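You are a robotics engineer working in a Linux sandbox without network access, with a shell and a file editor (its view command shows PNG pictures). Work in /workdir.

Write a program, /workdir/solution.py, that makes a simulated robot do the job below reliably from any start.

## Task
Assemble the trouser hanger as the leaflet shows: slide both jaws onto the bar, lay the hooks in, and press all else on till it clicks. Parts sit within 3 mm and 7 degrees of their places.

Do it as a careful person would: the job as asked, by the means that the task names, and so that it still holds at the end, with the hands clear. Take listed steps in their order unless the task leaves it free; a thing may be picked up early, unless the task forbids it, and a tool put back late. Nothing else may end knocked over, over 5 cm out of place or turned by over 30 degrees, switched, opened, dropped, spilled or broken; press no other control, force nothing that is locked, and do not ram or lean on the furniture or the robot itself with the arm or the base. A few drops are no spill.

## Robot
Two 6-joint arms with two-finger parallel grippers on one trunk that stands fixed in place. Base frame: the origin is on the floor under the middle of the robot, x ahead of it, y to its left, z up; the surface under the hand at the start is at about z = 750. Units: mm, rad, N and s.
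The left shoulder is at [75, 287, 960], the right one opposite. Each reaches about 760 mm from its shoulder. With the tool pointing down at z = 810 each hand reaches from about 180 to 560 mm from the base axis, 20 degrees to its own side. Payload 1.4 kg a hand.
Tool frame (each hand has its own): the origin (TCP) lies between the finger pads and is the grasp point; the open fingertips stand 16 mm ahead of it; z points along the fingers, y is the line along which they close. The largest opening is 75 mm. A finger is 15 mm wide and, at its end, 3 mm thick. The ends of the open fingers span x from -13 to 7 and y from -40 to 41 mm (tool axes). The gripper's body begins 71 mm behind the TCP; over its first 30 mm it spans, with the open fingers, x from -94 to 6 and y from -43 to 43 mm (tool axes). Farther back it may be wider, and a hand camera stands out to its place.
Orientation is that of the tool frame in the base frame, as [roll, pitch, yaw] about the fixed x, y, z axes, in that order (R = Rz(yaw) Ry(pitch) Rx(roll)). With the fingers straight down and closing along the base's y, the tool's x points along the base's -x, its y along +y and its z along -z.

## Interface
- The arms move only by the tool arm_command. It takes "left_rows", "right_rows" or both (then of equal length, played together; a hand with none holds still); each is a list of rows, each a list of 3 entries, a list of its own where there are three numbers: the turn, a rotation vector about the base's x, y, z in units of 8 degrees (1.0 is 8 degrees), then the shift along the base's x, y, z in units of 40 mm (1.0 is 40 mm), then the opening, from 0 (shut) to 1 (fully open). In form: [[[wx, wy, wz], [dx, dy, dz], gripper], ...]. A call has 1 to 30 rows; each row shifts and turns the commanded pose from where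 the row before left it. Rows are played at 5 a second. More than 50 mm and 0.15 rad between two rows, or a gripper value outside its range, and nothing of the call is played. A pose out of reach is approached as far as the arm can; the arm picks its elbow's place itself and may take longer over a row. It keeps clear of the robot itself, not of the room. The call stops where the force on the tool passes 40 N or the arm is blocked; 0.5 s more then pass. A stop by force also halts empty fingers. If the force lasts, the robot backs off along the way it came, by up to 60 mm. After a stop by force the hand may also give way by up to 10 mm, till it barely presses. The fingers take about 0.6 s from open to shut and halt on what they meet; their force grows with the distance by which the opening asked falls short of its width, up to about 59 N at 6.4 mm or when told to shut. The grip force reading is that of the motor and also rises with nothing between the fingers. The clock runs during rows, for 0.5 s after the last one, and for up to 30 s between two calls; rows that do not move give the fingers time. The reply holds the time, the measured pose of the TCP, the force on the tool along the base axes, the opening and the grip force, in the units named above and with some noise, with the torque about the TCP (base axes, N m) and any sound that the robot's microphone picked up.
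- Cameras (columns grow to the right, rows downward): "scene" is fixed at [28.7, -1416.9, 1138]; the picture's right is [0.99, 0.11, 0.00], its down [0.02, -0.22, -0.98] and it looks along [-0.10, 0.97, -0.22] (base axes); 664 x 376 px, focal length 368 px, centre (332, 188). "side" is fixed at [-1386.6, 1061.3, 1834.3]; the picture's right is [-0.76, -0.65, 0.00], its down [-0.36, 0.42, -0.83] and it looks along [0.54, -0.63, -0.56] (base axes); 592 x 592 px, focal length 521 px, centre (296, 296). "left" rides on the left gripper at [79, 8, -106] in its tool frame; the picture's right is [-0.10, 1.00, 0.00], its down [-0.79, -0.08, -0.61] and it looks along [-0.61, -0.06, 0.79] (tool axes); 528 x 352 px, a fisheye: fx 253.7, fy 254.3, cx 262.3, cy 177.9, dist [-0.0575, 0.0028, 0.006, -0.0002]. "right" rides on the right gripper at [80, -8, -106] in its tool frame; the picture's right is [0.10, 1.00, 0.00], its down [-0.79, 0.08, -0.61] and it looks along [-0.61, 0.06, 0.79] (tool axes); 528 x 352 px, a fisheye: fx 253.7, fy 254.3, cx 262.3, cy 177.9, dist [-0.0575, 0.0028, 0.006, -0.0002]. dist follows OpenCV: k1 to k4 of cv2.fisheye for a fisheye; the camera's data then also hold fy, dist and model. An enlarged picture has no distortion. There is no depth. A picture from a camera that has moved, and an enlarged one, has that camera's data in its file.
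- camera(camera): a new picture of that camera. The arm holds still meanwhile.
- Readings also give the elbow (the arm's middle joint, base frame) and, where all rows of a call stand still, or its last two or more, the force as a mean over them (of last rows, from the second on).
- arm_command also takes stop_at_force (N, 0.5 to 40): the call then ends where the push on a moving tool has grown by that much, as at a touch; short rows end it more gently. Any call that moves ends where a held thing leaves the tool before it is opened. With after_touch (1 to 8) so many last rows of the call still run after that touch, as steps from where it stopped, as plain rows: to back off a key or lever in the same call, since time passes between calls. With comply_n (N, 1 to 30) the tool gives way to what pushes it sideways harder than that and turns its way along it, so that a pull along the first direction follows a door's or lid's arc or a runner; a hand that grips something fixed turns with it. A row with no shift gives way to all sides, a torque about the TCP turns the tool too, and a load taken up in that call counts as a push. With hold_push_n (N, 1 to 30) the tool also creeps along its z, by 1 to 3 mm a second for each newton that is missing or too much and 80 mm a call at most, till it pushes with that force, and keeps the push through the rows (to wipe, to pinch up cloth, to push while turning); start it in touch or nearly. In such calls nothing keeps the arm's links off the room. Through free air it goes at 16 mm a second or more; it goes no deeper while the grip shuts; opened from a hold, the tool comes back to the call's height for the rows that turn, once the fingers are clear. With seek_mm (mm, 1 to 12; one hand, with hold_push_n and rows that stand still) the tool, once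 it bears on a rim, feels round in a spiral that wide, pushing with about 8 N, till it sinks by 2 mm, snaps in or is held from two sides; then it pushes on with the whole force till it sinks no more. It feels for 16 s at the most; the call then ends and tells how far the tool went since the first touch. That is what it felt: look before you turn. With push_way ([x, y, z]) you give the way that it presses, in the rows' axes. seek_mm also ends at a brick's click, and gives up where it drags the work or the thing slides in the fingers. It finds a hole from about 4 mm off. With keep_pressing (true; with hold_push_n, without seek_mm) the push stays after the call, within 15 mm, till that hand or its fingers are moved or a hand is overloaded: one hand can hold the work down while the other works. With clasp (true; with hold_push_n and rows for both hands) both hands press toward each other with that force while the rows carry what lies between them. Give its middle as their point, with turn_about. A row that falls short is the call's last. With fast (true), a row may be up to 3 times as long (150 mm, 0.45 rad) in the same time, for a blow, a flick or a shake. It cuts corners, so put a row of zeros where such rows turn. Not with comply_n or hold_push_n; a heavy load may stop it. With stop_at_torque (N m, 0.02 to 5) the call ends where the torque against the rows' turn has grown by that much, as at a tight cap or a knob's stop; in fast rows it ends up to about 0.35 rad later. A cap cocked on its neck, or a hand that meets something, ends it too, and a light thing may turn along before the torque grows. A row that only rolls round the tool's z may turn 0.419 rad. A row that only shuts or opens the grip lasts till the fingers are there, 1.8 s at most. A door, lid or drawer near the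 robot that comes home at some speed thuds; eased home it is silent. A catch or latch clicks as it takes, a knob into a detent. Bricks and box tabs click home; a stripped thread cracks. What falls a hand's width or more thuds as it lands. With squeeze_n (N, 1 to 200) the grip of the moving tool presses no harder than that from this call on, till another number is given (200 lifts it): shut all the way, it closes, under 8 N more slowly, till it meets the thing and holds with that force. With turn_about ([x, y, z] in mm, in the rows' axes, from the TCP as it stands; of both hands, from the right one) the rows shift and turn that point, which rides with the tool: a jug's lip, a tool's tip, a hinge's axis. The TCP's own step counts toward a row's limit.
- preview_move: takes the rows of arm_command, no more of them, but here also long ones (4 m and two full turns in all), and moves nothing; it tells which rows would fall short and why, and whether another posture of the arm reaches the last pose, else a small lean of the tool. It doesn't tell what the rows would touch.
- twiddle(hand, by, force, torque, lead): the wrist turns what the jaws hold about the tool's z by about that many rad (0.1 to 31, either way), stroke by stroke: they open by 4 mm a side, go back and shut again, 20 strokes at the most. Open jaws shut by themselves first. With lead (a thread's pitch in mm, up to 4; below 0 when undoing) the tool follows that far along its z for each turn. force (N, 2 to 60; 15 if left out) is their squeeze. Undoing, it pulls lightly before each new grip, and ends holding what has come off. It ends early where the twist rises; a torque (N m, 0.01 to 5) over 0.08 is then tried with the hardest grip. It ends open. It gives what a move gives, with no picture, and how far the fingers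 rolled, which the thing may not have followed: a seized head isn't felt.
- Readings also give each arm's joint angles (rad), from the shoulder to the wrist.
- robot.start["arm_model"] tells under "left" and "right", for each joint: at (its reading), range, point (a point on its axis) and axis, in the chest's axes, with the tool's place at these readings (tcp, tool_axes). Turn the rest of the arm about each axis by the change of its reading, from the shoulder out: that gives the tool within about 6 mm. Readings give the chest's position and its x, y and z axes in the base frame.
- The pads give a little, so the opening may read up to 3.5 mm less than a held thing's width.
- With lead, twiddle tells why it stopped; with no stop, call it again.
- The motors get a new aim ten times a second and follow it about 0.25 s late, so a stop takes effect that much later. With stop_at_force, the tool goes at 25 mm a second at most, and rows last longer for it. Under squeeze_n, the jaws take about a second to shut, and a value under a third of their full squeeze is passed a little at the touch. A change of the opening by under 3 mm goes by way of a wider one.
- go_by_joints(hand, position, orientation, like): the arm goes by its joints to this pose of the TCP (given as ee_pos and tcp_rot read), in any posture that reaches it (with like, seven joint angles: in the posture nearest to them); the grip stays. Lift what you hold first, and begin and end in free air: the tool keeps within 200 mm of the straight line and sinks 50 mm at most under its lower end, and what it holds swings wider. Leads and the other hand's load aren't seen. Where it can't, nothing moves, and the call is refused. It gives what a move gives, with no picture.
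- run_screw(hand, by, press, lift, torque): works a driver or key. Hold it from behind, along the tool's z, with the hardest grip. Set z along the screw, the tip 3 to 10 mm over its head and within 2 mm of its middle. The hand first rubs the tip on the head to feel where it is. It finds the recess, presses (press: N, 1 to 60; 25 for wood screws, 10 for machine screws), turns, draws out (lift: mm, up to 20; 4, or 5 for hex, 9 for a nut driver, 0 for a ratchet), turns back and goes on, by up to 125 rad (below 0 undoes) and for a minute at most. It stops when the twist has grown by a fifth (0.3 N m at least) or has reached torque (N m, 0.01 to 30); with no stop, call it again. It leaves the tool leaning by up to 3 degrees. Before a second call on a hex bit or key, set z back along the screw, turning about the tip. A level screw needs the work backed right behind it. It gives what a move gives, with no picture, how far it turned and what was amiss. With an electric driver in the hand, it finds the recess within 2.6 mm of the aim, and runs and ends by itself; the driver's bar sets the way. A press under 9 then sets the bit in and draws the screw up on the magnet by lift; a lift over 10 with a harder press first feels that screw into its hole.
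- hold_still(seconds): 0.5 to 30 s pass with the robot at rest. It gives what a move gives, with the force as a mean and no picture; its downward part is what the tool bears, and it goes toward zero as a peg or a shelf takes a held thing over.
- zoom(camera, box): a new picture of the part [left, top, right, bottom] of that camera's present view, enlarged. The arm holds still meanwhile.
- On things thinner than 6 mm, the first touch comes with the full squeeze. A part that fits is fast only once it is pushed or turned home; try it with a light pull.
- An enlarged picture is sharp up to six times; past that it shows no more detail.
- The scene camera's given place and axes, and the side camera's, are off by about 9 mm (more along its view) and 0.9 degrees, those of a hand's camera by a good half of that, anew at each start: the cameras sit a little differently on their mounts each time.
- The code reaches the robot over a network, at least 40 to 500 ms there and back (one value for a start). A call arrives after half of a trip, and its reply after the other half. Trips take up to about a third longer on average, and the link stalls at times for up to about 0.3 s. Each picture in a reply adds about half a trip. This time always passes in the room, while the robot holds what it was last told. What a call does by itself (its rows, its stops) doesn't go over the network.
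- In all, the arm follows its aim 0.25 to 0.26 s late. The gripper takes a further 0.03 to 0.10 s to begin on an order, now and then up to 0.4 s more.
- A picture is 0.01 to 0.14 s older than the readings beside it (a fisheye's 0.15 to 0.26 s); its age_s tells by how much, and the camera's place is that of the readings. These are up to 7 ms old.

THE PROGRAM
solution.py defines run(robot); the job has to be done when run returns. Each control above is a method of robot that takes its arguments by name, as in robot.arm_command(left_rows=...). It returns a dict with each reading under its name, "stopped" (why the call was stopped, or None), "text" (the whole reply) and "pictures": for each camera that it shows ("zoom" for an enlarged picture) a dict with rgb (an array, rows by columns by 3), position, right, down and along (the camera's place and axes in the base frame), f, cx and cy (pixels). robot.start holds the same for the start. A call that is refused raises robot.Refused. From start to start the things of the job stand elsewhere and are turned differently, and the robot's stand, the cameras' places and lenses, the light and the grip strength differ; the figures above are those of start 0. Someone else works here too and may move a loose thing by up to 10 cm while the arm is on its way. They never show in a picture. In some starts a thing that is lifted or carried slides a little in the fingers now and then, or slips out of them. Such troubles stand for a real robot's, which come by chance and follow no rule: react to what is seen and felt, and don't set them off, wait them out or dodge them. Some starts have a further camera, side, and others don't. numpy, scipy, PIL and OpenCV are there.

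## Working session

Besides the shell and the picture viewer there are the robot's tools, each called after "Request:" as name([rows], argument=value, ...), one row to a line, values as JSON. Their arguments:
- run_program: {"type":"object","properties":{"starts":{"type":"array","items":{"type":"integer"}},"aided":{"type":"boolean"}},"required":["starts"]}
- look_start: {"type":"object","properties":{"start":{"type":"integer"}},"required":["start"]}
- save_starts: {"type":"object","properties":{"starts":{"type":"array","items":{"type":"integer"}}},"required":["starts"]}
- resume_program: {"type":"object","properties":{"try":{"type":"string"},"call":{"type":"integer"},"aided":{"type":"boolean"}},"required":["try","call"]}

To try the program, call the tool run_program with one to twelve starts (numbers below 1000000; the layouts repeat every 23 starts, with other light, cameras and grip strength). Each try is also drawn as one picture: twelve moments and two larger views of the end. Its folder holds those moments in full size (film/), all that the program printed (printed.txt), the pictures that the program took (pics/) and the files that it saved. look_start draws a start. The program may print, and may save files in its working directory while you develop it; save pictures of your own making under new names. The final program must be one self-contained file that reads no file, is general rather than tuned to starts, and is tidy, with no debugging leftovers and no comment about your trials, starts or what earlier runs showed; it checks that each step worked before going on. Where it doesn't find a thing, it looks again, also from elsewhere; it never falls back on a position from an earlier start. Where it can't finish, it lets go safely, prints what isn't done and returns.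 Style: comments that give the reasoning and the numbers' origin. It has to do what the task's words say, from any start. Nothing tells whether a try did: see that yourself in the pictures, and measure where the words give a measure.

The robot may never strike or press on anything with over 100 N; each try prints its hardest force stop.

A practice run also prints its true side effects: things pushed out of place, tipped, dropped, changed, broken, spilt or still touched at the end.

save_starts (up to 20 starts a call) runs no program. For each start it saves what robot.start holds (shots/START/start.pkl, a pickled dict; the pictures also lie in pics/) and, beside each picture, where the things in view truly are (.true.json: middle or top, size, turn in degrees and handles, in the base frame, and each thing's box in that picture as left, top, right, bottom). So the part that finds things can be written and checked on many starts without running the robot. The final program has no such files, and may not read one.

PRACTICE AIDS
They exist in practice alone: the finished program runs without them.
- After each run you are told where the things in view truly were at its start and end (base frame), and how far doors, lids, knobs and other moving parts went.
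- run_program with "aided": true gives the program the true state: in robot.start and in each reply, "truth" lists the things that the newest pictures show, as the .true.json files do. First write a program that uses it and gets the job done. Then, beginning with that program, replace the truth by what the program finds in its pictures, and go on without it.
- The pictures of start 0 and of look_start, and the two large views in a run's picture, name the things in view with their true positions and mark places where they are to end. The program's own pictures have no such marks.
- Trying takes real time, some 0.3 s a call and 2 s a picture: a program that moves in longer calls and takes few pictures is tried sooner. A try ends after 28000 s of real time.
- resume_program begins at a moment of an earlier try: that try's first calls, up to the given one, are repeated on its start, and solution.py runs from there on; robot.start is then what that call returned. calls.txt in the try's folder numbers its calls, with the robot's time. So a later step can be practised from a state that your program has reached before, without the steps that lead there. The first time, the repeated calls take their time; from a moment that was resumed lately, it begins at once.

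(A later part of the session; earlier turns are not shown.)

```bash
cd /workdir; cat src/75_fitting.py
```

```text
# --------------------------------------------------------------------------------------
# Fitting a part to the hanger
# --------------------------------------------------------------------------------------

# Where a part is tried if it catches on a rim: mm along and across the line of sight, which is the less sure.
TRIALS = ((0, 0), (0, 0), (0.9, 0), (-0.9, 0), (0, 0.8), (0, -0.8))
# Forces, in turn till it clicks.  Harder pressing would tilt a part that is held between the fingers.
# The joints' friction adds up to 10 N, and the arm stops at 40 N.
HELD_PRESSES, FINGERTIP_PRESSES = (4, 10, 14), (8, 15, 22)
JAW_PLAY = 6.0  # the fingers push a jaw without gripping it, so that it can follow the bar


class Fitting(Handling):
    frame_astray = False

    @property
    def frame(self):
        return next(part for part in self.bench.parts if part.kind is FRAME)

    def jaws(self, side=None):
        """Those on the bar; with `side`, only the one on that side of its middle."""
        return [part for part in self.bench.riders(self.frame)
                if part.kind is JAW and (side is None or part.local[0, 3] * side > 0)]

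    def base_of(self, seat):
        return self.frame if seat.on is None else seat.on.part

    # ---- looking at the hanger

    def arrange(self, T, places):
        self.frame.T = T
        for jaw, place in zip(self.jaws(), places):
            jaw.local = place

    def fit_hanger(self, view, others, point, T, places, reach=0):
        """Fits the hanger as a whole and then the jaws, which have play, starting from the frame's pose T and the
        jaws' places on it.  Returns the fit with the new pose and places."""
        frame, riders = self.frame, self.bench.riders(self.frame)
        self.arrange(flat(*apply(T, point)[:2], yaw_of(T)) @ shift(*-np.asarray(point[:2])), places)
        if reach:
            frame.T = best_of(search(view, frame, others, reach, (-2, 0, 2), point))[1]
        fit(view, frame, others, [3, 3, 1, 0.6, 0.6, 3], point, riders=riders)
        for jaw in self.jaws():
            x, y, _ = jaw.local[:3, 3]  # the bar leaves it 0.6 mm to either side
            jaw.local = pose(rot(yaw_of(jaw.local) * UP), (x, np.clip(y, -0.6, 0.6), 0))
            fit(view, jaw, others, [1, 0.2, 0.1, 0.3, 0.1, 1], (0, 0, 6), riders=self.bench.riders(jaw))
        return fit(view, frame, others, [0.05] * 6, point, (0.4,), riders), frame.T, [jaw.local for jaw in self.jaws()]

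    def sight_hanger(self, view, arm, point, reach=0):
        """Locates the hanger, most exactly near a point of it."""
        self.frame.touched()
        attempt = functools.partial(self.fit_hanger, view, [arm.body()] + self.bench.parts, point)
        before = self.frame.T, [jaw.local for jaw in self.jaws()]
        best = attempt(*before, reach)
        if best[0].share < 0.5:
            best = best_of([best, attempt(*before, reach + 12)])
        if best[0].share < 0.8:
            best = best_of([best, attempt(*best[1:])])
        (share, count), T, places = best
        if share < 0.8 and self.jaws(point[0]):
            # A jaw slides at a touch, and then the fit has stayed either with the frame or with the jaw.
            slides = [attempt(T @ shift(-back), [shift(way * (place[0, 3] * point[0] > 0)) @ place for place in places])
                      for way in (-6.5, -3, 3, 6.5) for back in (0, way)]
            best = best_of([best] + [slide for slide in slides
                                     if slide[0].share * min(slide[0].count, count) > (share + 0.06) * count])
            note('slid', share, best[0].share, [p[0, 3] for p in places], [p[0, 3] for p in best[2]]) if best[1] is not T else 0
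        if best[0].share < 0.45:
            self.arrange(*before)
            self.frame_astray = True
            raise Setback("the frame is no longer where it was")
        self.arrange(*best[1:])

    def sight_jaw(self, arm, jaw, reach):
        """Locates a jaw and the frame each by itself.  False if the jaw is not seen on the bar's line."""
        frame, others, expected = self.frame, [arm.body()] + self.bench.parts, jaw.local
        point = (math.copysign(JAW_PLACE, jaw.local[0, 3]), 0, 6)
        view = arm.zoom(apply(frame.T, point), 90)
        jaw.ride_on(None)
        try:
            self.sight_hanger(view, arm, point, reach)
            jaw.T = frame.T @ shift(z=-TABLE) @ flat(*(inv(frame.T) @ jaw.T)[:2, 3], 0)
            jaw.T = best_of(search(view, jaw, others, reach, (-4, 0, 4)))[1]
            share = fit(view, jaw, others, [3, 3, 0.3, 1, 0.5, 3], (0, 0, 6), riders=self.bench.riders(jaw)).share
            self.sight_hanger(view, arm, point)
            seen = inv(frame.T) @ jaw.T
        finally:
            jaw.carrier, jaw.local = frame, expected
        note('jaw', seen[:3, 3], np.degrees(yaw_of(seen)), share)
        if share > 0.45 and abs(seen[1, 3]) < 3.5 and abs(yaw_of(seen)) < 0.15:
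            jaw.local = seen
        return jaw.local is seen

    def find_hanger(self):
        """Looks for the frame with all that is on it, whose patch in a picture is no longer that of one part."""
        frame = self.frame
        before, riders = frame.T, self.bench.riders(frame)
        for arm, T in self.viewpoints(frame.centre, 170):
            self.go(arm, T, 75)
            view, others = arm.zoom(before[:3, 3], 300), [arm.body()] + riders
            guesses = []
            for turn in np.radians(range(-60, 61, 4)):
                frame.T = flat(*before[:2, 3], yaw_of(before) + turn)
                guesses += search(view, frame, others, 115, per_mm=0.4)
            for _, frame.T in sorted(guesses, key=lambda guess: -guess[0])[:3]:
                reaches = (9, 7, 5, 3, 2, 1.5, 1, 0.6)
                if fit(view, frame, others, [20, 20, 4, 1, 1, 6], None, reaches, riders).share > 0.6:
                    self.frame_astray = False
                    return
            frame.T = before
        raise Setback("the frame is not to be found")

    def look_at(self, arm, seat, reach=0):
        point = apply(seat.in_frame, seat.key)
        view = arm.zoom(apply(self.frame.T, point) + 10 * UP, 42 if seat.on is None and not reach else 60)
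        self.sight_hanger(view, arm, point, reach)
        if arm.load:
            self.check_load(arm, view)
        return view

    def first_look_at(self, arm, seat):
        """A jaw slides easily, so the one on that side is located anew too."""
        located = any(self.sight_jaw(arm, jaw, 12) for jaw in self.jaws(seat.in_frame[0, 3]))
        return self.look_at(arm, seat, 0 if located else 9)

    def locate(self, arm, part, reach=10):
        if part.seat:
            self.look_at(arm, part.seat, reach)
        elif self.bench.riders(part):
            self.sight_hanger(arm.zoom(part.centre, part.shape.radius), arm, part.shape.middle, reach)
        else:
            return super().locate(arm, part, reach)
        return part.T

    def offset(self, seat, part):
        """Where the part's key point is, from its place."""
        return apply(inv(self.base_of(seat).T @ seat.local) @ part.T, seat.key) - seat.key

    def sits(self, view, arm, seat):
        """True if the picture shows the part in its seat; False if it shows it perched nearby, which pose is then
        noted; None if it shows neither."""
        part, seated = seat.part, self.base_of(seat).T @ seat.local
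        others = [arm.body()] + [other for other in self.bench.parts if other is not part]
        body = Body(part.shape, seated)
        share = fit(view, body, others, [1, 1, 1, 1.5, 1.5, 2], seat.key).share
        if share < 0.88:
            starts = [Body(part.shape, shift(z=height) @ seated) for height in (0, *seat.entries)]
            share, body = best_of([(share + 0.02, body), find_propped(view, starts, others, 10, range(-12, 13, 6))])
        note('sits', str(seat), share, self.offset(seat, body), np.degrees(rotvec((inv(seated) @ body.T)[:3, :3])))
        sits = bool(np.linalg.norm(self.offset(seat, body)) < 2.8)
        verdict = sits if share > (0.6 if sits else 0.8) else None
        part.T = body.T if verdict is False else seated
        return verdict

    # ---- laying in and pressing on

    def tool_over(self, seat, part, height):
        return self.base_of(seat).T @ seat.local @ shift(z=height) @ inv(part.local)

    def insert(self, seat, option):
        arm = option.grip.arm
        part, clicks = arm.load, arm.clicks
        part.T = part.T @ inv(option.T) @ nearest_equal(part.kind, option.T, self.frame.T)
        # A lever hides its jaw, so that is first looked at from beside.
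        beside = shift(*self.frame.T[:3, 0] * -0.42 * seat.in_frame[0, 3] * (part.kind is LEVER))
        self.approach(arm, beside @ self.tool_over(seat, part, 0))
        self.first_look_at(arm, seat)
        if part.kind is LEVER:
            self.go(arm, self.tool_over(seat, part, 0))
        try:
            if not any(self.lower_into(arm, seat, trial) for trial in TRIALS):
                raise Setback(f"the {seat} does not go in")
            for force in HELD_PRESSES[1:]:
                if seat.clicks and arm.clicks == clicks:
                    arm.press(force)
                    note('pressed', force, self.offset(seat, part))
        except Setback:
            if arm.clicks == clicks:  # otherwise it is fast, and lifting it would lift the hanger
                raise
        arm.load = None
        part.ride_on(self.base_of(seat))
        part.local, part.seat, seat.part = seat.local, seat, part
        try:
            self.let_go(arm, 9)
        finally:
            seat.has_clicked = arm.clicks > clicks
        view = self.look_at(arm, seat, 4)
        seat.doubtful = not (seat.has_clicked or self.sits(view, arm, seat))

    def lower_into(self, arm, seat, trial):
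        """One try at lowering the held part past its rims.  True if it got down or clicked."""
        part, clicks = arm.load, arm.clicks

        def higher_than(level):
            return arm.clicks == clicks and self.offset(seat, part)[2] > level

        for entry in seat.entries:
            if higher_than(entry - 3):
                self.line_up(arm, seat, entry, trial)
                note('aligned', self.offset(seat, part))
            while higher_than(entry - 2) and arm.tap(1.5):
                pass
            if higher_than(max(entry - 2, 2.5)):
                arm.press(2)  # enough to slide down a chamfer
            note('entered', self.offset(seat, part))
            if higher_than(max(entry - 2, 2.5)):
                break
        else:
            if higher_than(2.5):
                self.look_at(arm, seat)
                arm.glide(self.tool_over(seat, part, 0), step=3)
            if higher_than(-5):
                arm.press(HELD_PRESSES[0])
                note('pressed', 4, self.offset(seat, part))
            if not higher_than(seat.down):
                return True
        # It stands on a rim, whose height is known.  That tells the distance better than a picture does.
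        sight = part.centre - arm.camera(arm.q)[:3, 3]
        part.T = shift(*sight / sight[2] * np.clip(entry - self.offset(seat, part)[2], -2, 1)) @ part.T
        note('RIM')
        return False

    def line_up(self, arm, seat, entry, trial):
        """Holds the part just over a rim, so that the shoulder alone, which also draws it in, lowers it inside."""
        part, clicks, hover = arm.load, arm.clicks, 1.7
        if self.offset(seat, part)[2] > entry + 6:
            arm.glide(self.tool_over(seat, part, entry + 3.5))
        for _ in range(6):  # the wrist has some play that no reading shows, so each few pulses need a new look
            if arm.clicks > clicks:
                return
            self.look_at(arm, seat)
            key, gap = apply(part.local, seat.key), self.offset(seat, part)[2] - entry
            aside = arm.descent(key) * np.clip(gap, 0.8, 2.6) + arm.T[:2, :2] @ trial
            goal = shift(*aside, hover) @ self.tool_over(seat, part, entry)
            if gap < 0.4:
                arm.trim(shift(z=hover - gap) @ arm.T, key, 1.5, 0.9, 3)
            elif arm.trim(goal, key, 0.45, 1.1, 1.0, pulses=0):
                return
            if arm.clicks == clicks:
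                arm.trim(goal, key, 0.35, 0.9, 0.8, pulses=3)

    def press_on(self, seat):
        """Presses on a part with the shut fingers, which leaves it free to find its own way.  True at a click."""
        def spot():
            point = apply(seat.part.T, [seat.key])
            return np.r_[point[0, :2], TABLE + Relief(self.bench).height[self.bench.cells(point)]]

        def touching(heading, lean):
            T = hand_pose(spot(), heading, lean)
            return T @ shift(*TIP - corner(lean))

        def corner(lean):
            """The fingers lean a little, so that it is known which corner of their 12 mm wide ends touches."""
            return TIP + [4.5 if lean > 0 else -5.5, 0, 0]

        stances = itertools.product(self.arms, yaw_of(self.frame.T) + np.radians([90, -90]), (0.1, -0.1, 0.3))
        arm, heading, lean = min(stances, key=lambda s: s[0].strain(touching(*s[1:])) + 4 * abs(s[2]))
        self.go(arm, touching(heading, lean), 40)
        view = self.first_look_at(arm, seat)
        if not (seat.has_clicked or self.sits(view, arm, seat)):
            seat.doubtful = True
            raise Setback(f"the {seat} is not ready to be pressed")
        arm.glide(shift(z=6) @ touching(heading, lean), 0)
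        self.look_at(arm, seat)
        clicks, point = arm.clicks, corner(lean)
        arm.trim(shift(*arm.descent(point) * 2.5, 3.5) @ touching(heading, lean), point, 0.7, 1, 5)
        floor = spot()[2] - 3
        while arm.clicks == clicks and apply(arm.T, point)[2] > floor and arm.tap(1.5):
            pass
        for force in FINGERTIP_PRESSES:
            if arm.clicks == clicks and apply(arm.T, point)[2] > floor:
                arm.press(force, point)
                note('pushed', force, apply(arm.T, point) - spot())
        arm.rise()
        return arm.clicks > clicks

    # ---- the jaws

    def slide_on(self, seat, option):
        """Sets a jaw down just off the bar's end, whose taper leads it on, and pushes it to its place."""
        arm = option.grip.arm
        jaw, frame, start = arm.load, self.frame, seat.stations[0]
        end = (math.copysign(STOP_PLACE, start[0, 3]), 0, 6)

        def look(reach):
            view = arm.zoom(apply(frame.T, end), 75)
            self.sight_hanger(view, arm, end, reach)
            self.check_load(arm, view)
            return frame.T @ start @ inv(jaw.local)

        self.approach(arm, frame.T @ start @ inv(jaw.local))
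        arm.glide(shift(z=3) @ look(8))
        arm.trim(shift(z=1) @ look(0), TIP, 1, 1, 1)
        arm.tap(1)
        tool = inv(jaw.local)
        arm.load = None
        jaw.ride_on(frame)
        jaw.seat, seat.part = seat, jaw
        arm.fingers(option.grip.hold.width + JAW_PLAY)
        self.push_jaw(arm, seat, shift(z=1.5) @ tool)

    def adjust_jaw(self, seat, grip):
        """Pushes a jaw by its hinge posts, above the end stop, back to its place."""
        arm, jaw, tool = grip.arm, seat.part, shift(z=3.7) @ grip.tool
        self.grip_in_use = grip
        self.go(arm, jaw.T @ tool, grip.hold.width + JAW_PLAY + 6)
        self.follow_jaw(arm, seat, 9)
        arm.glide(shift(z=2) @ jaw.T @ tool)
        self.follow_jaw(arm, seat, 4)
        arm.trim(jaw.T @ tool, TIP, 1, 0.7, 1.5)
        arm.fingers(grip.hold.width + JAW_PLAY)
        self.push_jaw(arm, seat, tool)

    def push_jaw(self, arm, seat, tool):
        """With the fingers loosely round the jaw at `tool`, moves it along the bar, looking after each push."""
        jaw, frame = seat.part, self.frame
        frame_at_first, extra = frame.T, 0.0
        for _ in range(10):
            way = -self.offset(seat, jaw)[0]
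            if abs(way) < 0.9:
                break
            sense = np.sign(way)
            step = way if abs(way) < 6 else sense * min(abs(way) - 2.5, 22)
            goal = frame.T @ shift(jaw.local[0, 3] + step + sense * (JAW_PLAY / 2 + extra)) @ tool
            if abs(way) < 6:
                arm.trim(goal, TIP, 0.5, 1.2, 2, pulses=6)
            else:
                arm.glide(goal, step=4)
            jaw.local = shift(step) @ jaw.local
            self.follow_jaw(arm, seat, abs(step) + 4)
            extra += 0.6 * (abs(self.offset(seat, jaw)[0] + way) < 0.4)  # the finger did not get to it
            if apart(frame.shape, frame.T, frame_at_first) > 25:
                seat.doubtful = abs(jaw.local[0, 3]) > BAR_END + 10
                raise Setback(f"the {seat} jams and pushes the frame away")
        self.let_go(arm, 4)
        self.follow_jaw(arm, seat, 4)

    def follow_jaw(self, arm, seat, reach):
        if not self.sight_jaw(arm, seat.part, reach):
            seat.doubtful = True
            raise Setback(f"the {seat} is not on the bar")
```

```bash
cd /workdir; cat src/80_job.py
```

```text
# --------------------------------------------------------------------------------------
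# The job
# --------------------------------------------------------------------------------------

class Job(Fitting):
    def __init__(self, robot):
        super().__init__(robot)
        self.steps = leaflet_steps()
        self.seats = [seat for step in self.steps for seat in step]
        self.site = None  # the frame's pose for the work
        self.hemmed_in = []  # parts that cannot be gripped while the hanger lies so near
        self.spoilt = []  # outlines of where no part is to be put, lest the same moves go round in circles
        self.refused = robot.Refused

    def seat_for(self, part):
        """Of two like parts the left one goes to the left seat."""
        seats = sorted((seat for seat in self.seats if seat.kind is part.kind and seat.part is None),
                       key=lambda seat: (self.site @ seat.in_frame)[1, 3])
        parts = sorted((other for other in self.bench.parts if other.kind is part.kind and other.seat is None),
                       key=lambda other: other.centre[1])
        return seats[min(parts.index(part), len(seats) - 1)]

    def reserved(self):
        """The cells of the map that are spoilt, or that the hanger and fingers at work on it will need."""
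        layer = np.zeros(self.bench.CELLS, np.uint8)
        seats = [apply(self.site, footprints(seat)) for seat in self.seats]
        for outline in outlines(FRAME.shape, self.site) + seats + self.spoilt:
            self.bench.paint(layer, outline, 1, 24)
        return layer > 0

    def obstacles(self, outlines, gap, but=None):
        return in_the_way([part for part in self.bench.parts if movable(part) and part is not but], outlines, gap)

    def ways_to_seat(self, seat):
        """The grips that seat the part about as easily as the best one does."""
        relief = Relief(self.bench, [part for part in self.bench.parts if part is self.frame or part.seat])
        options = relief.options(seat.kind, self.site @ seat.stations[0], seating=True)
        return [option for option in options if option.effort < min(other.effort for other in options) + 1.5]

    def best_way(self, seat):
        for way in self.ways_to_seat(seat):
            return way
        raise Setback(f"no hand gets at the {seat}")

    def onward_grips(self, part):
        if isinstance(part.kind, Fallen):
            return [Option(0, grip, part.T, set()) for arm in self.arms for grip in turning_grips(arm, part.kind)]
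        return [leave._replace(blockers=set()) for leave in self.ways_to_seat(self.seat_for(part))]

    def make_room(self, part, way, obstacles=(), waiting=()):
        """Sets aside one of the parts that obstruct a way of moving this part.  False if there is none."""
        for obstacle in [*obstacles, *way[0].blockers | way[1].blockers]:
            for option in way:
                hand = apply(option.grip.tool, hand_points(option.grip.arm, option.grip.hold.width))
                self.spoilt.append(apply(option.T, np.vstack([part.shape.corners, hand[hand[:, 2] < CARRY]])))
            self.set_aside(obstacle, waiting)
            return True
        return False

    def set_aside(self, part, waiting=()):
        """Moves a part to a free spot from which it can be seated, or first a part that hems it in."""
        relief = Relief(self.bench, [part])
        takes = [take for take in relief.options(part.kind, part.T) if not take.blockers & set(waiting)]
        lifted = stopover(relief, part, takes, self.onward_grips(part), self.reserved())
        way = lifted or way_in(relief, part)
        if way is None or (way[0].blockers | way[1].blockers) & set(waiting):
            self.hemmed_in, self.site = [part], None
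            self.bench.lose(part)  # so that it, and the mat around it, get a new look
            raise Setback(f"no way to move the {part}")
        if self.make_room(part, way, (), (*waiting, part)):
            return
        if lifted:
            self.spoilt.append(apply(way[1].T, [part.shape.middle]))
            self.pick(part, way[0])
            self.put(way[1])
        else:
            self.draw_in(part, *way)

    def turn_up(self, part):
        """Gives a fallen part a quarter turn, or first moves it to where a hand can do that."""
        relief = Relief(self.bench, [part])
        way = direct_way(relief.options(part.kind, part.T), self.onward_grips(part))
        leave = way and not way[0].blockers and landing(relief, part, way[0].grip, self.reserved())
        if not leave:
            return self.set_aside(part)
        self.pick(part, way[0])
        self.set_down(leave)
        self.bench.lose(part)  # the search for it shows how it has come to rest

    def move_frame(self):
        frame = self.frame
        obstacles = self.obstacles(hanger_outlines(self.bench, frame, self.site), FINGER_ROOM)
        relief = Relief(self.bench, [part for part in self.bench.parts if part is frame or part.seat])
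        covered = any(part.kind is COVER for part in self.bench.riders(frame))
        takes = [take for take in relief.options(FRAME, frame.T) if take.grip.hold.x or not covered]
        way = direct_way(takes, relief.options(FRAME, self.site))
        if way is None:
            self.site = None
            raise Setback("no way to move the frame")
        if not self.make_room(frame, way, obstacles):
            self.pick(frame, way[0])
            self.put(way[1])

    def fill(self, seat):
        """Brings the seat's part into it, or else does what has to be done first."""
        frame = self.frame
        part = next(part for part in self.bench.loose(seat.kind) if self.seat_for(part) is seat)
        leaves = [leave._replace(blockers=leave.blockers - {part}) for leave in self.ways_to_seat(seat)]
        way = direct_way(Relief(self.bench, [part]).options(part.kind, part.T), leaves)
        if way is None:
            return self.set_aside(part)
        if not self.make_room(part, way, self.obstacles([apply(frame.T, footprints(seat))], 14, part)):
            self.pick(part, way[0])
            (self.slide_on if seat.kind is JAW else self.insert)(seat, way[1])
            self.site = frame.T

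    def reexamine(self, seat):
        """Looks afresh at a part that may not sit, and if so takes it off or has it searched for."""
        part, verdicts = seat.part, []
        for arm, T in itertools.islice(self.viewpoints(part.centre, 70), 4):
            self.go(arm, T, 75)
            if seat.kind is not JAW:
                verdicts.append(self.sits(self.first_look_at(arm, seat), arm, seat))
            elif self.sight_jaw(arm, part, 25) and abs(part.local[0, 3]) < BAR_END + 10:
                verdicts.append(True)
            if False in verdicts or verdicts.count(True) == 2:  # an offset may not show from one side
                break
        if False in verdicts:
            return self.pick(part, self.best_way(seat))
        seat.doubtful = False
        if True not in verdicts and not any(later.part for later in self.seats[self.seats.index(seat) + 2:]):
            seat.part = None
            self.bench.lose(part)

    def has_popped(self):
        return sum(seat.has_clicked for seat in self.seats) > sum(arm.clicks - arm.pops for arm in self.arms)

    def press_popped(self):
        """A sound does not tell which part came out again; most likely it is the latest, or one near that."""
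        clicked = [seat for seat in self.seats if seat.has_clicked]
        clicked.sort(key=lambda seat, last=clicked[-1]: np.linalg.norm(seat.part.centre - last.part.centre))
        if not any(self.press_on(seat) for seat in clicked[:4]):
            self.arms[0].pops -= 1
            print("a part was heard to come loose, but none near it clicks when pressed")

    def is_done(self, seat, tolerance):
        if seat.part is None or seat.doubtful:
            return False
        if seat.kind is JAW:
            return abs(self.offset(seat, seat.part)[0]) < tolerance
        return seat.has_clicked or not seat.clicks

    def open_seats(self):
        """Work on a jaw shifts it a little, so the jaws are set exactly only when all else is done."""
        return next(filter(None, ([seat for seat in self.seats if not self.is_done(seat, tolerance)]
                                  for tolerance in (6, 1.4))), [])

    def advance(self, seat):
        """Does one handling that brings the seat nearer to being done."""
        for kind in self.bench.missing():
            if kind in (FRAME, seat.kind) or (kind in self.bench.last_seen and self.searches[kind] < 6):
                return self.look_for(kind)
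        frame = self.frame
        if self.frame_astray:
            self.site = None
            return self.find_hanger()
        if self.site is None or all(way.effort > 3.5 for way in self.ways_to_seat(seat)):
            self.site = choose_site(self.bench, frame, self.open_seats(), self.hemmed_in)
        if apart(frame.shape, frame.T, self.site) > SITE_TOLERANCE:
            return self.move_frame()
        self.site = frame.T
        fallen = [part for part in self.bench.parts if isinstance(part.kind, Fallen)]
        if fallen:
            self.turn_up(fallen[0])
        elif seat.part is None:
            seat.doubtful = False
            self.fill(seat)
        elif seat.doubtful:
            self.reexamine(seat)
        elif seat.kind is JAW:
            self.adjust_jaw(seat, self.best_way(seat).grip)
        else:
            seat.has_clicked = self.press_on(seat) or self.press_on(seat)
            if not seat.has_clicked:
                seat.doubtful = True
                self.pick(seat.part, self.best_way(seat))
                raise Setback(f"the {seat} does not click")

    def inspect(self):
        """A last look at both jaws, the only parts that can still have moved."""
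        for seat in self.seats:
            if seat.kind is JAW:
                arm, T = next(self.viewpoints(seat.part.centre, 45))
                self.go(arm, T, 75)
                self.follow_jaw(arm, seat, 12)

    def recover(self):
        """After a setback: a part that is still held goes back onto the mat, and the hands go up."""
        for arm in self.arms:
            part = arm.load
            if part:
                arm.fingers(0)
                if arm.width > 3:
                    relief = Relief(self.bench, [part] + self.bench.riders(part))
                    self.set_down(spot_near(relief, part, arm.take) or arm.take)
                arm.load = None
                self.mislay(part)
            if arm.lowest(arm.T) < CARRY - 6:
                self.let_go(arm, 4)

    def mislay(self, part):
        """Has a part searched for that may have slipped or fallen."""
        part.ride_on(None)
        part.T = flat(*part.T[:2, 3], yaw_of(part.T))
        if self.bench.riders(part):
            self.frame_astray = True
        else:
            self.bench.lose(part)

    def assemble(self):
        """Goes on till all is done, or till ten setbacks or forty handlings in a row have brought no progress."""
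        fewest, setbacks, handlings = np.inf, 0, 0
        while setbacks < 10 and handlings < 40:
            self.grip_in_use = None
            handlings += 1
            try:
                self.recover()
                if self.has_popped() and not self.frame_astray:
                    self.press_popped()
                elif self.open_seats() or self.frame_astray:
                    self.advance((self.open_seats() or self.seats)[0])
                else:
                    self.inspect()
                    if not self.open_seats():
                        return
            except (Setback, self.refused) as setback:
                print(setback)
                setbacks += 1
                self.spoilt = []
                if self.grip_in_use:
                    self.grip_in_use.failures += 1
            if len(self.open_seats()) < fewest:
                fewest, setbacks, handlings, self.spoilt = len(self.open_seats()), 0, 0, []

    def withdraw(self):
        """Leaves the hands empty and clear of the work."""
        for action in (self.recover, self.recover, *(functools.partial(self.park, arm) for arm in self.arms)):
            with reported():
                action()


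def run(robot):
    job = Job(robot)
    try:
        job.survey()
        job.assemble()
    except Exception as error:  # whatever went wrong, the hands still have to let go and get clear
        print(f"Giving up after {error!r}")
    job.withdraw()
    undone = ", ".join(map(str, job.open_seats()))
    print(f"Not done: {undone}." if undone else "The hanger is assembled.")
```

```bash
cd /workdir; cat src/40_arm.py
```

```text
# --------------------------------------------------------------------------------------
# The arms
# --------------------------------------------------------------------------------------

CARRY = 36.0  # parts are carried so low, 12 mm over the tallest, that one that slips has no far way to fall


class Setback(Exception):
    """A step did not work; it may be tried again after a fresh look."""


@contextlib.contextmanager
def reported():
    try:
        yield
    except Setback as setback:
        print(setback)


class Kinematics:
    """One arm as its readings describe it.  The third of its seven readings belongs to no joint."""

    JOINTS = [0, 1, 3, 4, 5, 6]

    def __init__(self, model, chest):
        self.q0 = np.array(model["at"])[self.JOINTS]
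        self.low, self.high = np.array(model["range"])[self.JOINTS].T
        self.points = np.array(model["point"])[self.JOINTS] + chest
        self.axes = unit(np.array(model["axis"])[self.JOINTS])
        self.tool0 = pose(Rotation.from_matrix(np.array(model["tool_axes"]).T).as_matrix(), model["tcp"] + chest)
        P, A = self.points, self.axes
        wrist = P[5] + A[5] * ((P[4] - P[5]) @ A[5])
        self.wrist = apply(inv(self.tool0), wrist)
        self.shoulder = np.array([*P[0, :2], P[1, 2]])
        self.out, self.upper, self.fore, self.drop = (
            np.linalg.norm(a - b) for a, b in ((P[1], self.shoulder), (P[2], P[1]), (P[3], P[2]), (wrist, P[3])))
        # `inverse` reckons with angles of its own; this ties their zeros and senses to the readings.
        self.sense, self.zero = np.ones(6), np.zeros(6)
        here = self.inverse(self.tool0)
        self.sense = np.sign([(self.inverse(self.forward(self.q0 + 0.01 * e)) - here) @ e for e in np.eye(6)])
        self.zero = self.q0 - self.sense * here

    def chain(self, q):
        """The tool's pose, and a point and the direction of each joint's axis."""
        T, points, axes = np.eye(4), [], []
        for point, axis, angle in zip(self.points, self.axes, q - self.q0):
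            points.append(T[:3, :3] @ point + T[:3, 3])
            axes.append(T[:3, :3] @ axis)
            R = rot(axis * angle)
            T = T @ pose(R, point - R @ point)
        return T @ self.tool0, np.array(points), np.array(axes)

    def forward(self, q):
        return self.chain(q)[0]

    def jacobian(self, q, point):
        """Shift and turn, for each joint, of a point that is given in the tool's axes."""
        T, points, axes = self.chain(q)
        return np.vstack([np.cross(axes, apply(T, point) - points).T, axes.T])

    def inverse(self, T):
        """Swing, shoulder, elbow, and the wrist's pitch, side bend and roll, for one pose or an array of them.
        For a pose out of reach the elbow comes out straight."""
        x, y, z = (np.moveaxis(T[..., :3, k], -1, 0) for k in range(3))
        wrist = np.moveaxis(T[..., :3, :3] @ self.wrist + T[..., :3, 3] - self.shoulder, -1, 0)
        swing = np.arctan2(wrist[1], wrist[0])
        c, s = np.cos(swing), np.sin(swing)
        pitch = np.arctan2(z[0] * c + z[1] * s, -z[2])
        side = np.arcsin(np.clip(z[1] * c - z[0] * s, -1, 1))
        ahead = np.array([c * np.cos(pitch), s * np.cos(pitch), np.sin(pitch)])
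        out = np.hypot(wrist[0], wrist[1]) - self.out - self.drop * np.sin(pitch)
        up = wrist[2] + self.drop * np.cos(pitch)
        cosine = np.clip((out ** 2 + up ** 2 - self.upper ** 2 - self.fore ** 2) / (2 * self.upper * self.fore), -1, 1)
        bend = np.arccos(cosine)
        lift = np.arctan2(up, out) + np.arctan2(self.fore * np.sin(bend), self.upper + self.fore * cosine)
        roll = np.arctan2(np.sum(y * ahead, axis=0), -np.sum(x * ahead, axis=0))
        return wrap(self.zero + self.sense * np.stack([swing, lift, bend, pitch - lift + bend, side, roll], axis=-1))

    def room(self, q):
        """How far the joints are from their limits."""
        return np.minimum(q - self.low, self.high - q).min(axis=-1)

    def bend(self, q):
        """How far the elbow is from straight."""
        return q[..., 2] - self.zero[2]

    def clearance(self, T):
        """The gap between the hand and the robot's own crossbeam, whose upper front edge runs at x = 143,
        z = 843, or the arm's foot.  These sizes fit the poses that `preview_move` turns down to about 10 mm."""
        balls = np.array([(79, 0, -117), (0, 45, 16), (0, -45, 16), (-85, 48, -45), (-85, -48, -45)])
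        x, y, z = np.moveaxis(T[..., :3, :3] @ balls.T + T[..., :3, 3:], -2, 0)
        beam = np.hypot(np.maximum(x - 143, 0), np.maximum(z - 843, 0)) - [43, 20, 20, 20, 20]
        foot = np.hypot(x[..., 0] - self.shoulder[0], y[..., 0] - self.shoulder[1]) - 85
        return np.minimum(beam.min(axis=-1), foot)


def camera_pose(picture):
    axes = np.array([picture["right"], picture["down"], picture["along"]]).T
    return pose(Rotation.from_matrix(axes).as_matrix(), picture["position"])


def hand_pose(tip, heading, lean=0.0):
    """The tool with its fingertips at `tip`, facing away from its camera along `heading`, and leaning so
    that the tips are ahead of the wrist."""
    R = rot(heading * UP) @ rot([0, -lean, 0]) @ np.diag([-1.0, 1.0, -1.0])
    return pose(R, tip - R @ TIP)


class Arm:
    """One arm.  Poses are true ones: the readings, corrected by the calibration in `errors`."""

    # How far a joint's aim has to lead it before it turns, forwards and backwards: its friction, measured
    # as the lag in slow moves.  At the fingertips that is 2 mm (wrist) to 12 mm (shoulder).
    FRICTION = np.array([[9, 19, 13, 13, 13, 16], [9, 25, 20, 14, 13, 16]]) / 1000
    # Measured likewise: the lead that one short pulse needs, and the share of any excess by which the joint turns.
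    BREAKAWAY = np.array([13, 29, 22, 16, 20, 20]) / 1000
    YIELD = np.array([0.41, 0.41, 0.41, 0.33, 0.33, 0.36])
    # Swing and elbow are never pulsed; if they creep, their aims are held back by this share of it.
    HOLD_BACK = np.array([0.6, 0, 0.6, 0, 0, 0])
    MOST_BIAS = np.array([8, 11, 25, 11, 11, 11]) / 1000
    STIFFNESS = np.array([80, 80, 80, 10, 10, 10]) * 1000.0  # N mm for each rad that the aim leads
    # What the calibration finds, and how large each error is expected to be.
    OFFSETS, SAG, STAND, MOUNT = slice(0, 6), slice(6, 12), slice(12, 18), slice(18, 24)
    SPREAD = np.array([0.04] * 6 + [0.03] * 6 + [6, 6, 4, 0.012, 0.012, 0.012] + [0.5] * 3 + [0.01] * 3)
    HAND_MASS_AT = (-30, 0, -100)
    RAISE = np.array([0, -1, 0, 1, 0, 0])  # the shoulder lifts, and the wrist keeps the hand's pitch

    def __init__(self, robot, side):
        self.robot, self.side = robot, side
        self.sign = 1 if side == "left" else -1
        self.kin = Kinematics(robot.start["arm_model"][side], np.round(robot.start["chest position"]))
        self.aim = self.kin.tool0.copy()  # the commanded pose, from which the next row goes on
        self.errors = np.zeros(len(self.SPREAD))
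        self.aim_is_sure = True
        self.breakaway = self.BREAKAWAY
        self.bias = np.zeros(6)  # the lead that makes up for weight which the motors do not allow for
        self.clicks = self.pops = 0  # how often a part was heard to click home, and to come out again
        self.load = None
        self.read(robot.start)
        self.opening = 75.0
        self.lens = robot.start["pictures"][side]
        self.stated_mount = inv(self.kin.forward(self.q)) @ camera_pose(self.lens)
        self.set_mount(self.stated_mount)

    # ---- where the hand is

    def read(self, reply):
        R = Rotation.from_euler("xyz", reply[self.side + "_tcp_rot"]).as_matrix()
        self.q = self.kin.inverse(pose(R, reply[self.side + "_ee_pos"]))  # finer than the joints' own readings
        self.posture, self.width = reply[self.side + "_joint angles"], reply[self.side + "_grip_width"]

    def listen(self, reply):
        heard = reply.get("heard") or ""
        self.clicks += heard.count("snap")
        self.pops += heard.count("pop")
        return reply

    def leverage(self, q):
        """The lever of the hand's weight on each joint, in units of 400 mm; the joints sag by it."""
        return -self.kin.jacobian(q, self.HAND_MASS_AT)[2] / 400

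    def true_joints(self, q):
        return q + self.errors[self.OFFSETS] + self.errors[self.SAG] * self.leverage(q)

    @property
    def stand(self):
        return motion(self.kin.shoulder, self.errors[self.STAND])

    def tool(self, q):
        return self.stand @ self.kin.forward(self.true_joints(q))

    @property
    def T(self):
        return self.tool(self.q)

    @property
    def tip(self):
        return apply(self.T, TIP)

    def camera(self, q):
        return self.tool(q) @ motion(TIP, self.errors[self.MOUNT]) @ self.mount

    def body(self):
        return Body(hand_shape(round(self.width)), self.T)

    def set_mount(self, T):
        self.mount = T
        self.camera_box = Shape("black", [apply(T, box(-16, 16, -16, 16, -28, 2))], spacing=6)

    def strain(self, T, least_bend=0.58):
        """A quick measure of how near the arm's limits the poses T are; infinite if too near for corrections.
        A nearly straight elbow turns the jitter of the aims into jerks, so that counts as a limit too."""
        true = self.kin.inverse(inv(self.stand) @ T)
        read = true - self.errors[self.OFFSETS]
        room = np.minimum(self.kin.room(true), self.kin.room(read))
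        bend = np.minimum(self.kin.bend(true), self.kin.bend(read))
        gap = self.kin.clearance(T)
        strain = (0.2 / np.maximum(room, 0.1) + (np.maximum(1.05 - bend, 0) / 0.3) ** 2
                  + (np.maximum(50 - gap, 0) / 20) ** 2)
        return np.where((room > 0.12) & (bend > least_bend) & (gap > 18), strain, np.inf)

    def solve(self, T):
        """The readings at which the tool truly has pose T, or None."""
        true = self.kin.inverse(inv(self.stand) @ T)
        q = true - self.errors[self.OFFSETS]
        q = q - self.errors[self.SAG] * self.leverage(q)
        return q if min(self.kin.room(q), self.kin.bend(q) - 0.2, self.kin.bend(true) - 0.1) > 0 else None

    # ---- pictures

    def picture(self):
        return View(self.listen(self.robot.camera(camera=self.side))["pictures"][self.side], self.camera(self.q))

    def zoom(self, centre, radius):
        """An enlarged picture of a ball.  A box of 88 px is the sixfold enlargement that is still sharp."""
        wide = View(self.lens, self.camera(self.q))
        half = np.clip(1.1 * radius / np.linalg.norm(centre - wide.eye) * wide.focal[0], 44, wide.size.min() / 2)
        middle = np.clip(wide.project(centre), half, wide.size - half)
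        corners = [int(round(c)) for c in (*(middle - half), *(middle + half))]
        picture = self.listen(self.robot.zoom(camera=self.side, box=corners))["pictures"]["zoom"]
        return View(picture, wide.T)

    # ---- moves

    def play(self, aims, opening=None, **options):
        """Sends one row for each set of joint angles, or more where a row would be too long."""
        self.opening = self.opening if opening is None else float(np.clip(opening, 0, 75))
        rows = []
        for T in (self.kin.forward(q + self.bias) for q in aims):
            turn, step = rotvec(T[:3, :3] @ self.aim[:3, :3].T), T[:3, 3] - self.aim[:3, 3]
            count = int(max(np.linalg.norm(turn) / 0.149, np.linalg.norm(step) / 49.5)) + 1
            rows += [[(np.degrees(turn) / 8 / count).tolist(), (step / 40 / count).tolist(), self.opening / 75]] * count
            self.aim = T
        for first in range(0, len(rows), 30):
            reply = self.robot.arm_command(**{self.side + "_rows": rows[first:first + 30]}, **options)
            self.read(self.listen(reply))
            if reply["stopped"] or "out of reach" in reply["text"]:
                self.aim_is_sure = False
            if reply["stopped"]:
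                self.aim = self.kin.forward(self.q)
                raise Setback(f"the {self.side} arm was stopped: {reply['stopped']}")

    def renew_aim(self):
        """Sets the commanded pose outright.  Rows only add to it, so it drifts from what is reckoned here."""
        T = self.kin.forward(self.q)
        try:
            reply = self.robot.go_by_joints(hand=self.side, position=T[:3, 3].tolist(), like=list(self.posture),
                                            orientation=Rotation.from_matrix(T[:3, :3]).as_euler("xyz").tolist())
        except self.robot.Refused:
            return
        self.read(self.listen(reply))
        self.aim, self.aim_is_sure = T, not reply["stopped"]

    def lead(self, q, direction):
        friction = np.where(direction > 0, *self.FRICTION)
        friction[1] += 0.026 * (self.leverage(q)[1] - 0.75)  # the shoulder's grows with its load
        return friction * direction

    def follow(self, path, opening=None):
        """Runs the joints along a path, each aim leading by the joint's friction, and ends without lead,
        because only an unstrained arm truly is where its readings put it."""
        aims, direction, last = [], np.zeros(6), self.q
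        for q in path:
            direction = np.clip(direction + (q - last) / 0.004, -1, 1)
            aims.append(q + self.lead(q, direction))
            last = q
        self.play(aims + [aims[-1]] * 2 + [last], opening)

    def joints_for(self, T):
        q = self.solve(T)
        if q is None:
            raise Setback(f"a place is out of the {self.side} arm's reach")
        return q

    def above(self, T, height):
        """Pose T raised, and drawn in a little if the arm is at full stretch."""
        inward = unit((self.kin.shoulder - T[:3, 3])[:2])
        poses = [shift(*inward * back, height) @ T for back in (0, 5, 10, 20, 40)]
        return next((T for T in poses if self.strain(T, 0.5) < np.inf), poses[0])

    def glide(self, T, opening=None, step=9.0):
        """A short, nearly straight move.  It ends some 2 mm off, since friction varies."""
        q = self.joints_for(T)
        count = int(max(np.linalg.norm(apply(T, TIP) - self.tip) / step, np.abs(q - self.q).max() / 0.07)) + 1
        self.follow([self.q + (q - self.q) * math.sin(s * np.pi / 2) for s in np.arange(1, count + 1) / count], opening)

    def lowest(self, T):
        """The height above the bench of the lowest point of hand and load, with the tool at pose T."""
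        load = [apply(self.load.local, self.load.shape.corners)] if self.load else []
        return apply(T, np.vstack([TIP, PALM, self.camera_box.corners, *load]))[:, 2].min() - TABLE

    def rise(self, height=CARRY):
        if self.lowest(self.T) < height - 4:
            self.glide(self.above(self.T, height - self.lowest(self.T)))
        if not self.aim_is_sure:
            self.renew_aim()

    def travel(self, T, opening=None):
        """Goes by the joints to pose T or, if that is low, to carrying height above it."""
        self.rise()
        self.bias = 0.6 * self.bias  # it belongs partly to the posture
        T = self.above(T, max(0, CARRY - self.lowest(T)))
        start, end = self.q, self.joints_for(T)
        heights = self.lowest(self.T), self.lowest(T)
        count = int(max(np.abs(end - start) / [0.07, 0.07, 0.11, 0.1, 0.1, 0.1])) + 2
        path = []
        for k in range(1, count):
            s = k / count - 0.4 * math.sin(2 * np.pi * k / count) / (2 * np.pi)
            q = start + (end - start) * s
            for _ in range(2):
                rate = self.kin.jacobian(q, TIP)[2] @ self.RAISE
                q = q + (np.interp(s, (0, 1), heights) - self.lowest(self.tool(q))) / rate * self.RAISE
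            path.append(np.clip(q, self.kin.low + 0.03, self.kin.high - 0.03))
        self.follow(path + [end], opening)
        self.renew_aim()

    def pulse(self, step, extra=0.0):
        """Turns some joints by a few mrad with a short pulse past their friction, while all others stick."""
        before = self.q
        size = self.breakaway + extra + np.abs(step) / self.YIELD
        size[1] += (0.029 if step[1] > 0 else 0.069) * (self.leverage(before)[1] - 0.75)  # lowering, lifting
        self.play([before + size * np.sign(step), before])
        self.add_bias(-self.HOLD_BACK * (self.q - before))
        return self.q - before

    def add_bias(self, change):
        self.bias = np.clip(self.bias + change, -self.MOST_BIAS, self.MOST_BIAS)

    def trim(self, goal, point, level, height, degrees, pulses=14):
        """Brings a point of the tool to where it is in the pose `goal`, within the three tolerances.
        The wrist's joints have the finest steps, so they do all but the height, which the shoulder does."""
        clicks = self.clicks
        for left in range(pulses, -1, -1):
            T = self.T
            miss = np.r_[apply(goal, point) - apply(T, point), rotvec(goal[:3, :3] @ T[:3, :3].T)[2]]
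            aside = np.linalg.norm(miss[:2])
            lift = miss[2] > height or (miss[2] < -height and aside < level + 2)  # only down when over the spot
            roll = abs(miss[3]) > np.radians(degrees)
            if aside < level and not lift and not roll:
                return True
            if not left or self.clicks != clicks:
                break
            rows, joints = [0, 1] + [2] * int(lift) + [3] * int(roll), [3, 4] + [1] * int(lift) + [5] * int(roll)
            J = self.kin.jacobian(self.q, point)[[0, 1, 2, 5]]
            step = np.zeros(6)
            miss = np.clip(miss, [-5, -5, -4, -0.05], [5, 5, 4, 0.05])
            step[joints] = np.clip(np.linalg.lstsq(J[np.ix_(rows, joints)], miss[rows], rcond=None)[0], -0.04, 0.04)
            step[3:5] *= np.linalg.norm(J[:2, 3:5], axis=0) * np.abs(step[3:5]) > 0.5 * level
            done = self.pulse(step) * np.sign(step)
            # Friction and weight change from place to place, so each pulse corrects their estimates.
            short = (np.abs(step) - done + np.where(done < 0.0008, 0.0015, 0)) / self.YIELD * (step != 0)
            self.add_bias(0.25 * short * np.sign(step))
            self.breakaway = np.clip(self.breakaway + 0.12 * short, 0.6 * self.BREAKAWAY, 1.6 * self.BREAKAWAY)
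        return False

    def descent(self, point):
        """How far out a point of the tool starts, for each mm that the shoulder alone is to lower it."""
        rate = self.kin.jacobian(self.q, point)[:3, 1]
        return rate[:2] / rate[2]

    def tap(self, depth):
        """Lowers the hand by about `depth` with the shoulder alone.  False at a click, or if it bears on
        something, in that even a pulse worth 4 N more does not move it."""
        start, clicks = self.tip[2], self.clicks
        step = -depth / self.kin.jacobian(self.q, TIP)[2, 1] * np.eye(6)[1]
        for extra in (0, 0.007, 0.018):
            self.pulse(step, extra)
            if start - self.tip[2] > 0.45 or self.clicks > clicks:
                return self.clicks == clicks
        return False

    def push(self, force, point=TIP):
        """The leads with which the joints press down on what the hand touches, none of them giving way."""
        return -force * self.kin.jacobian(self.q, point)[2] / self.STIFFNESS + self.lead(self.q, np.eye(6)[1])

    def press(self, force, point=TIP):
        self.play([self.q + self.push(share * force, point) for share in (0.15, 0.4, 0.7, 1, 1, 1, 0.5)] + [self.q])

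    def fingers(self, opening, **options):
        self.play([self.q] * 3, opening, **options)
```

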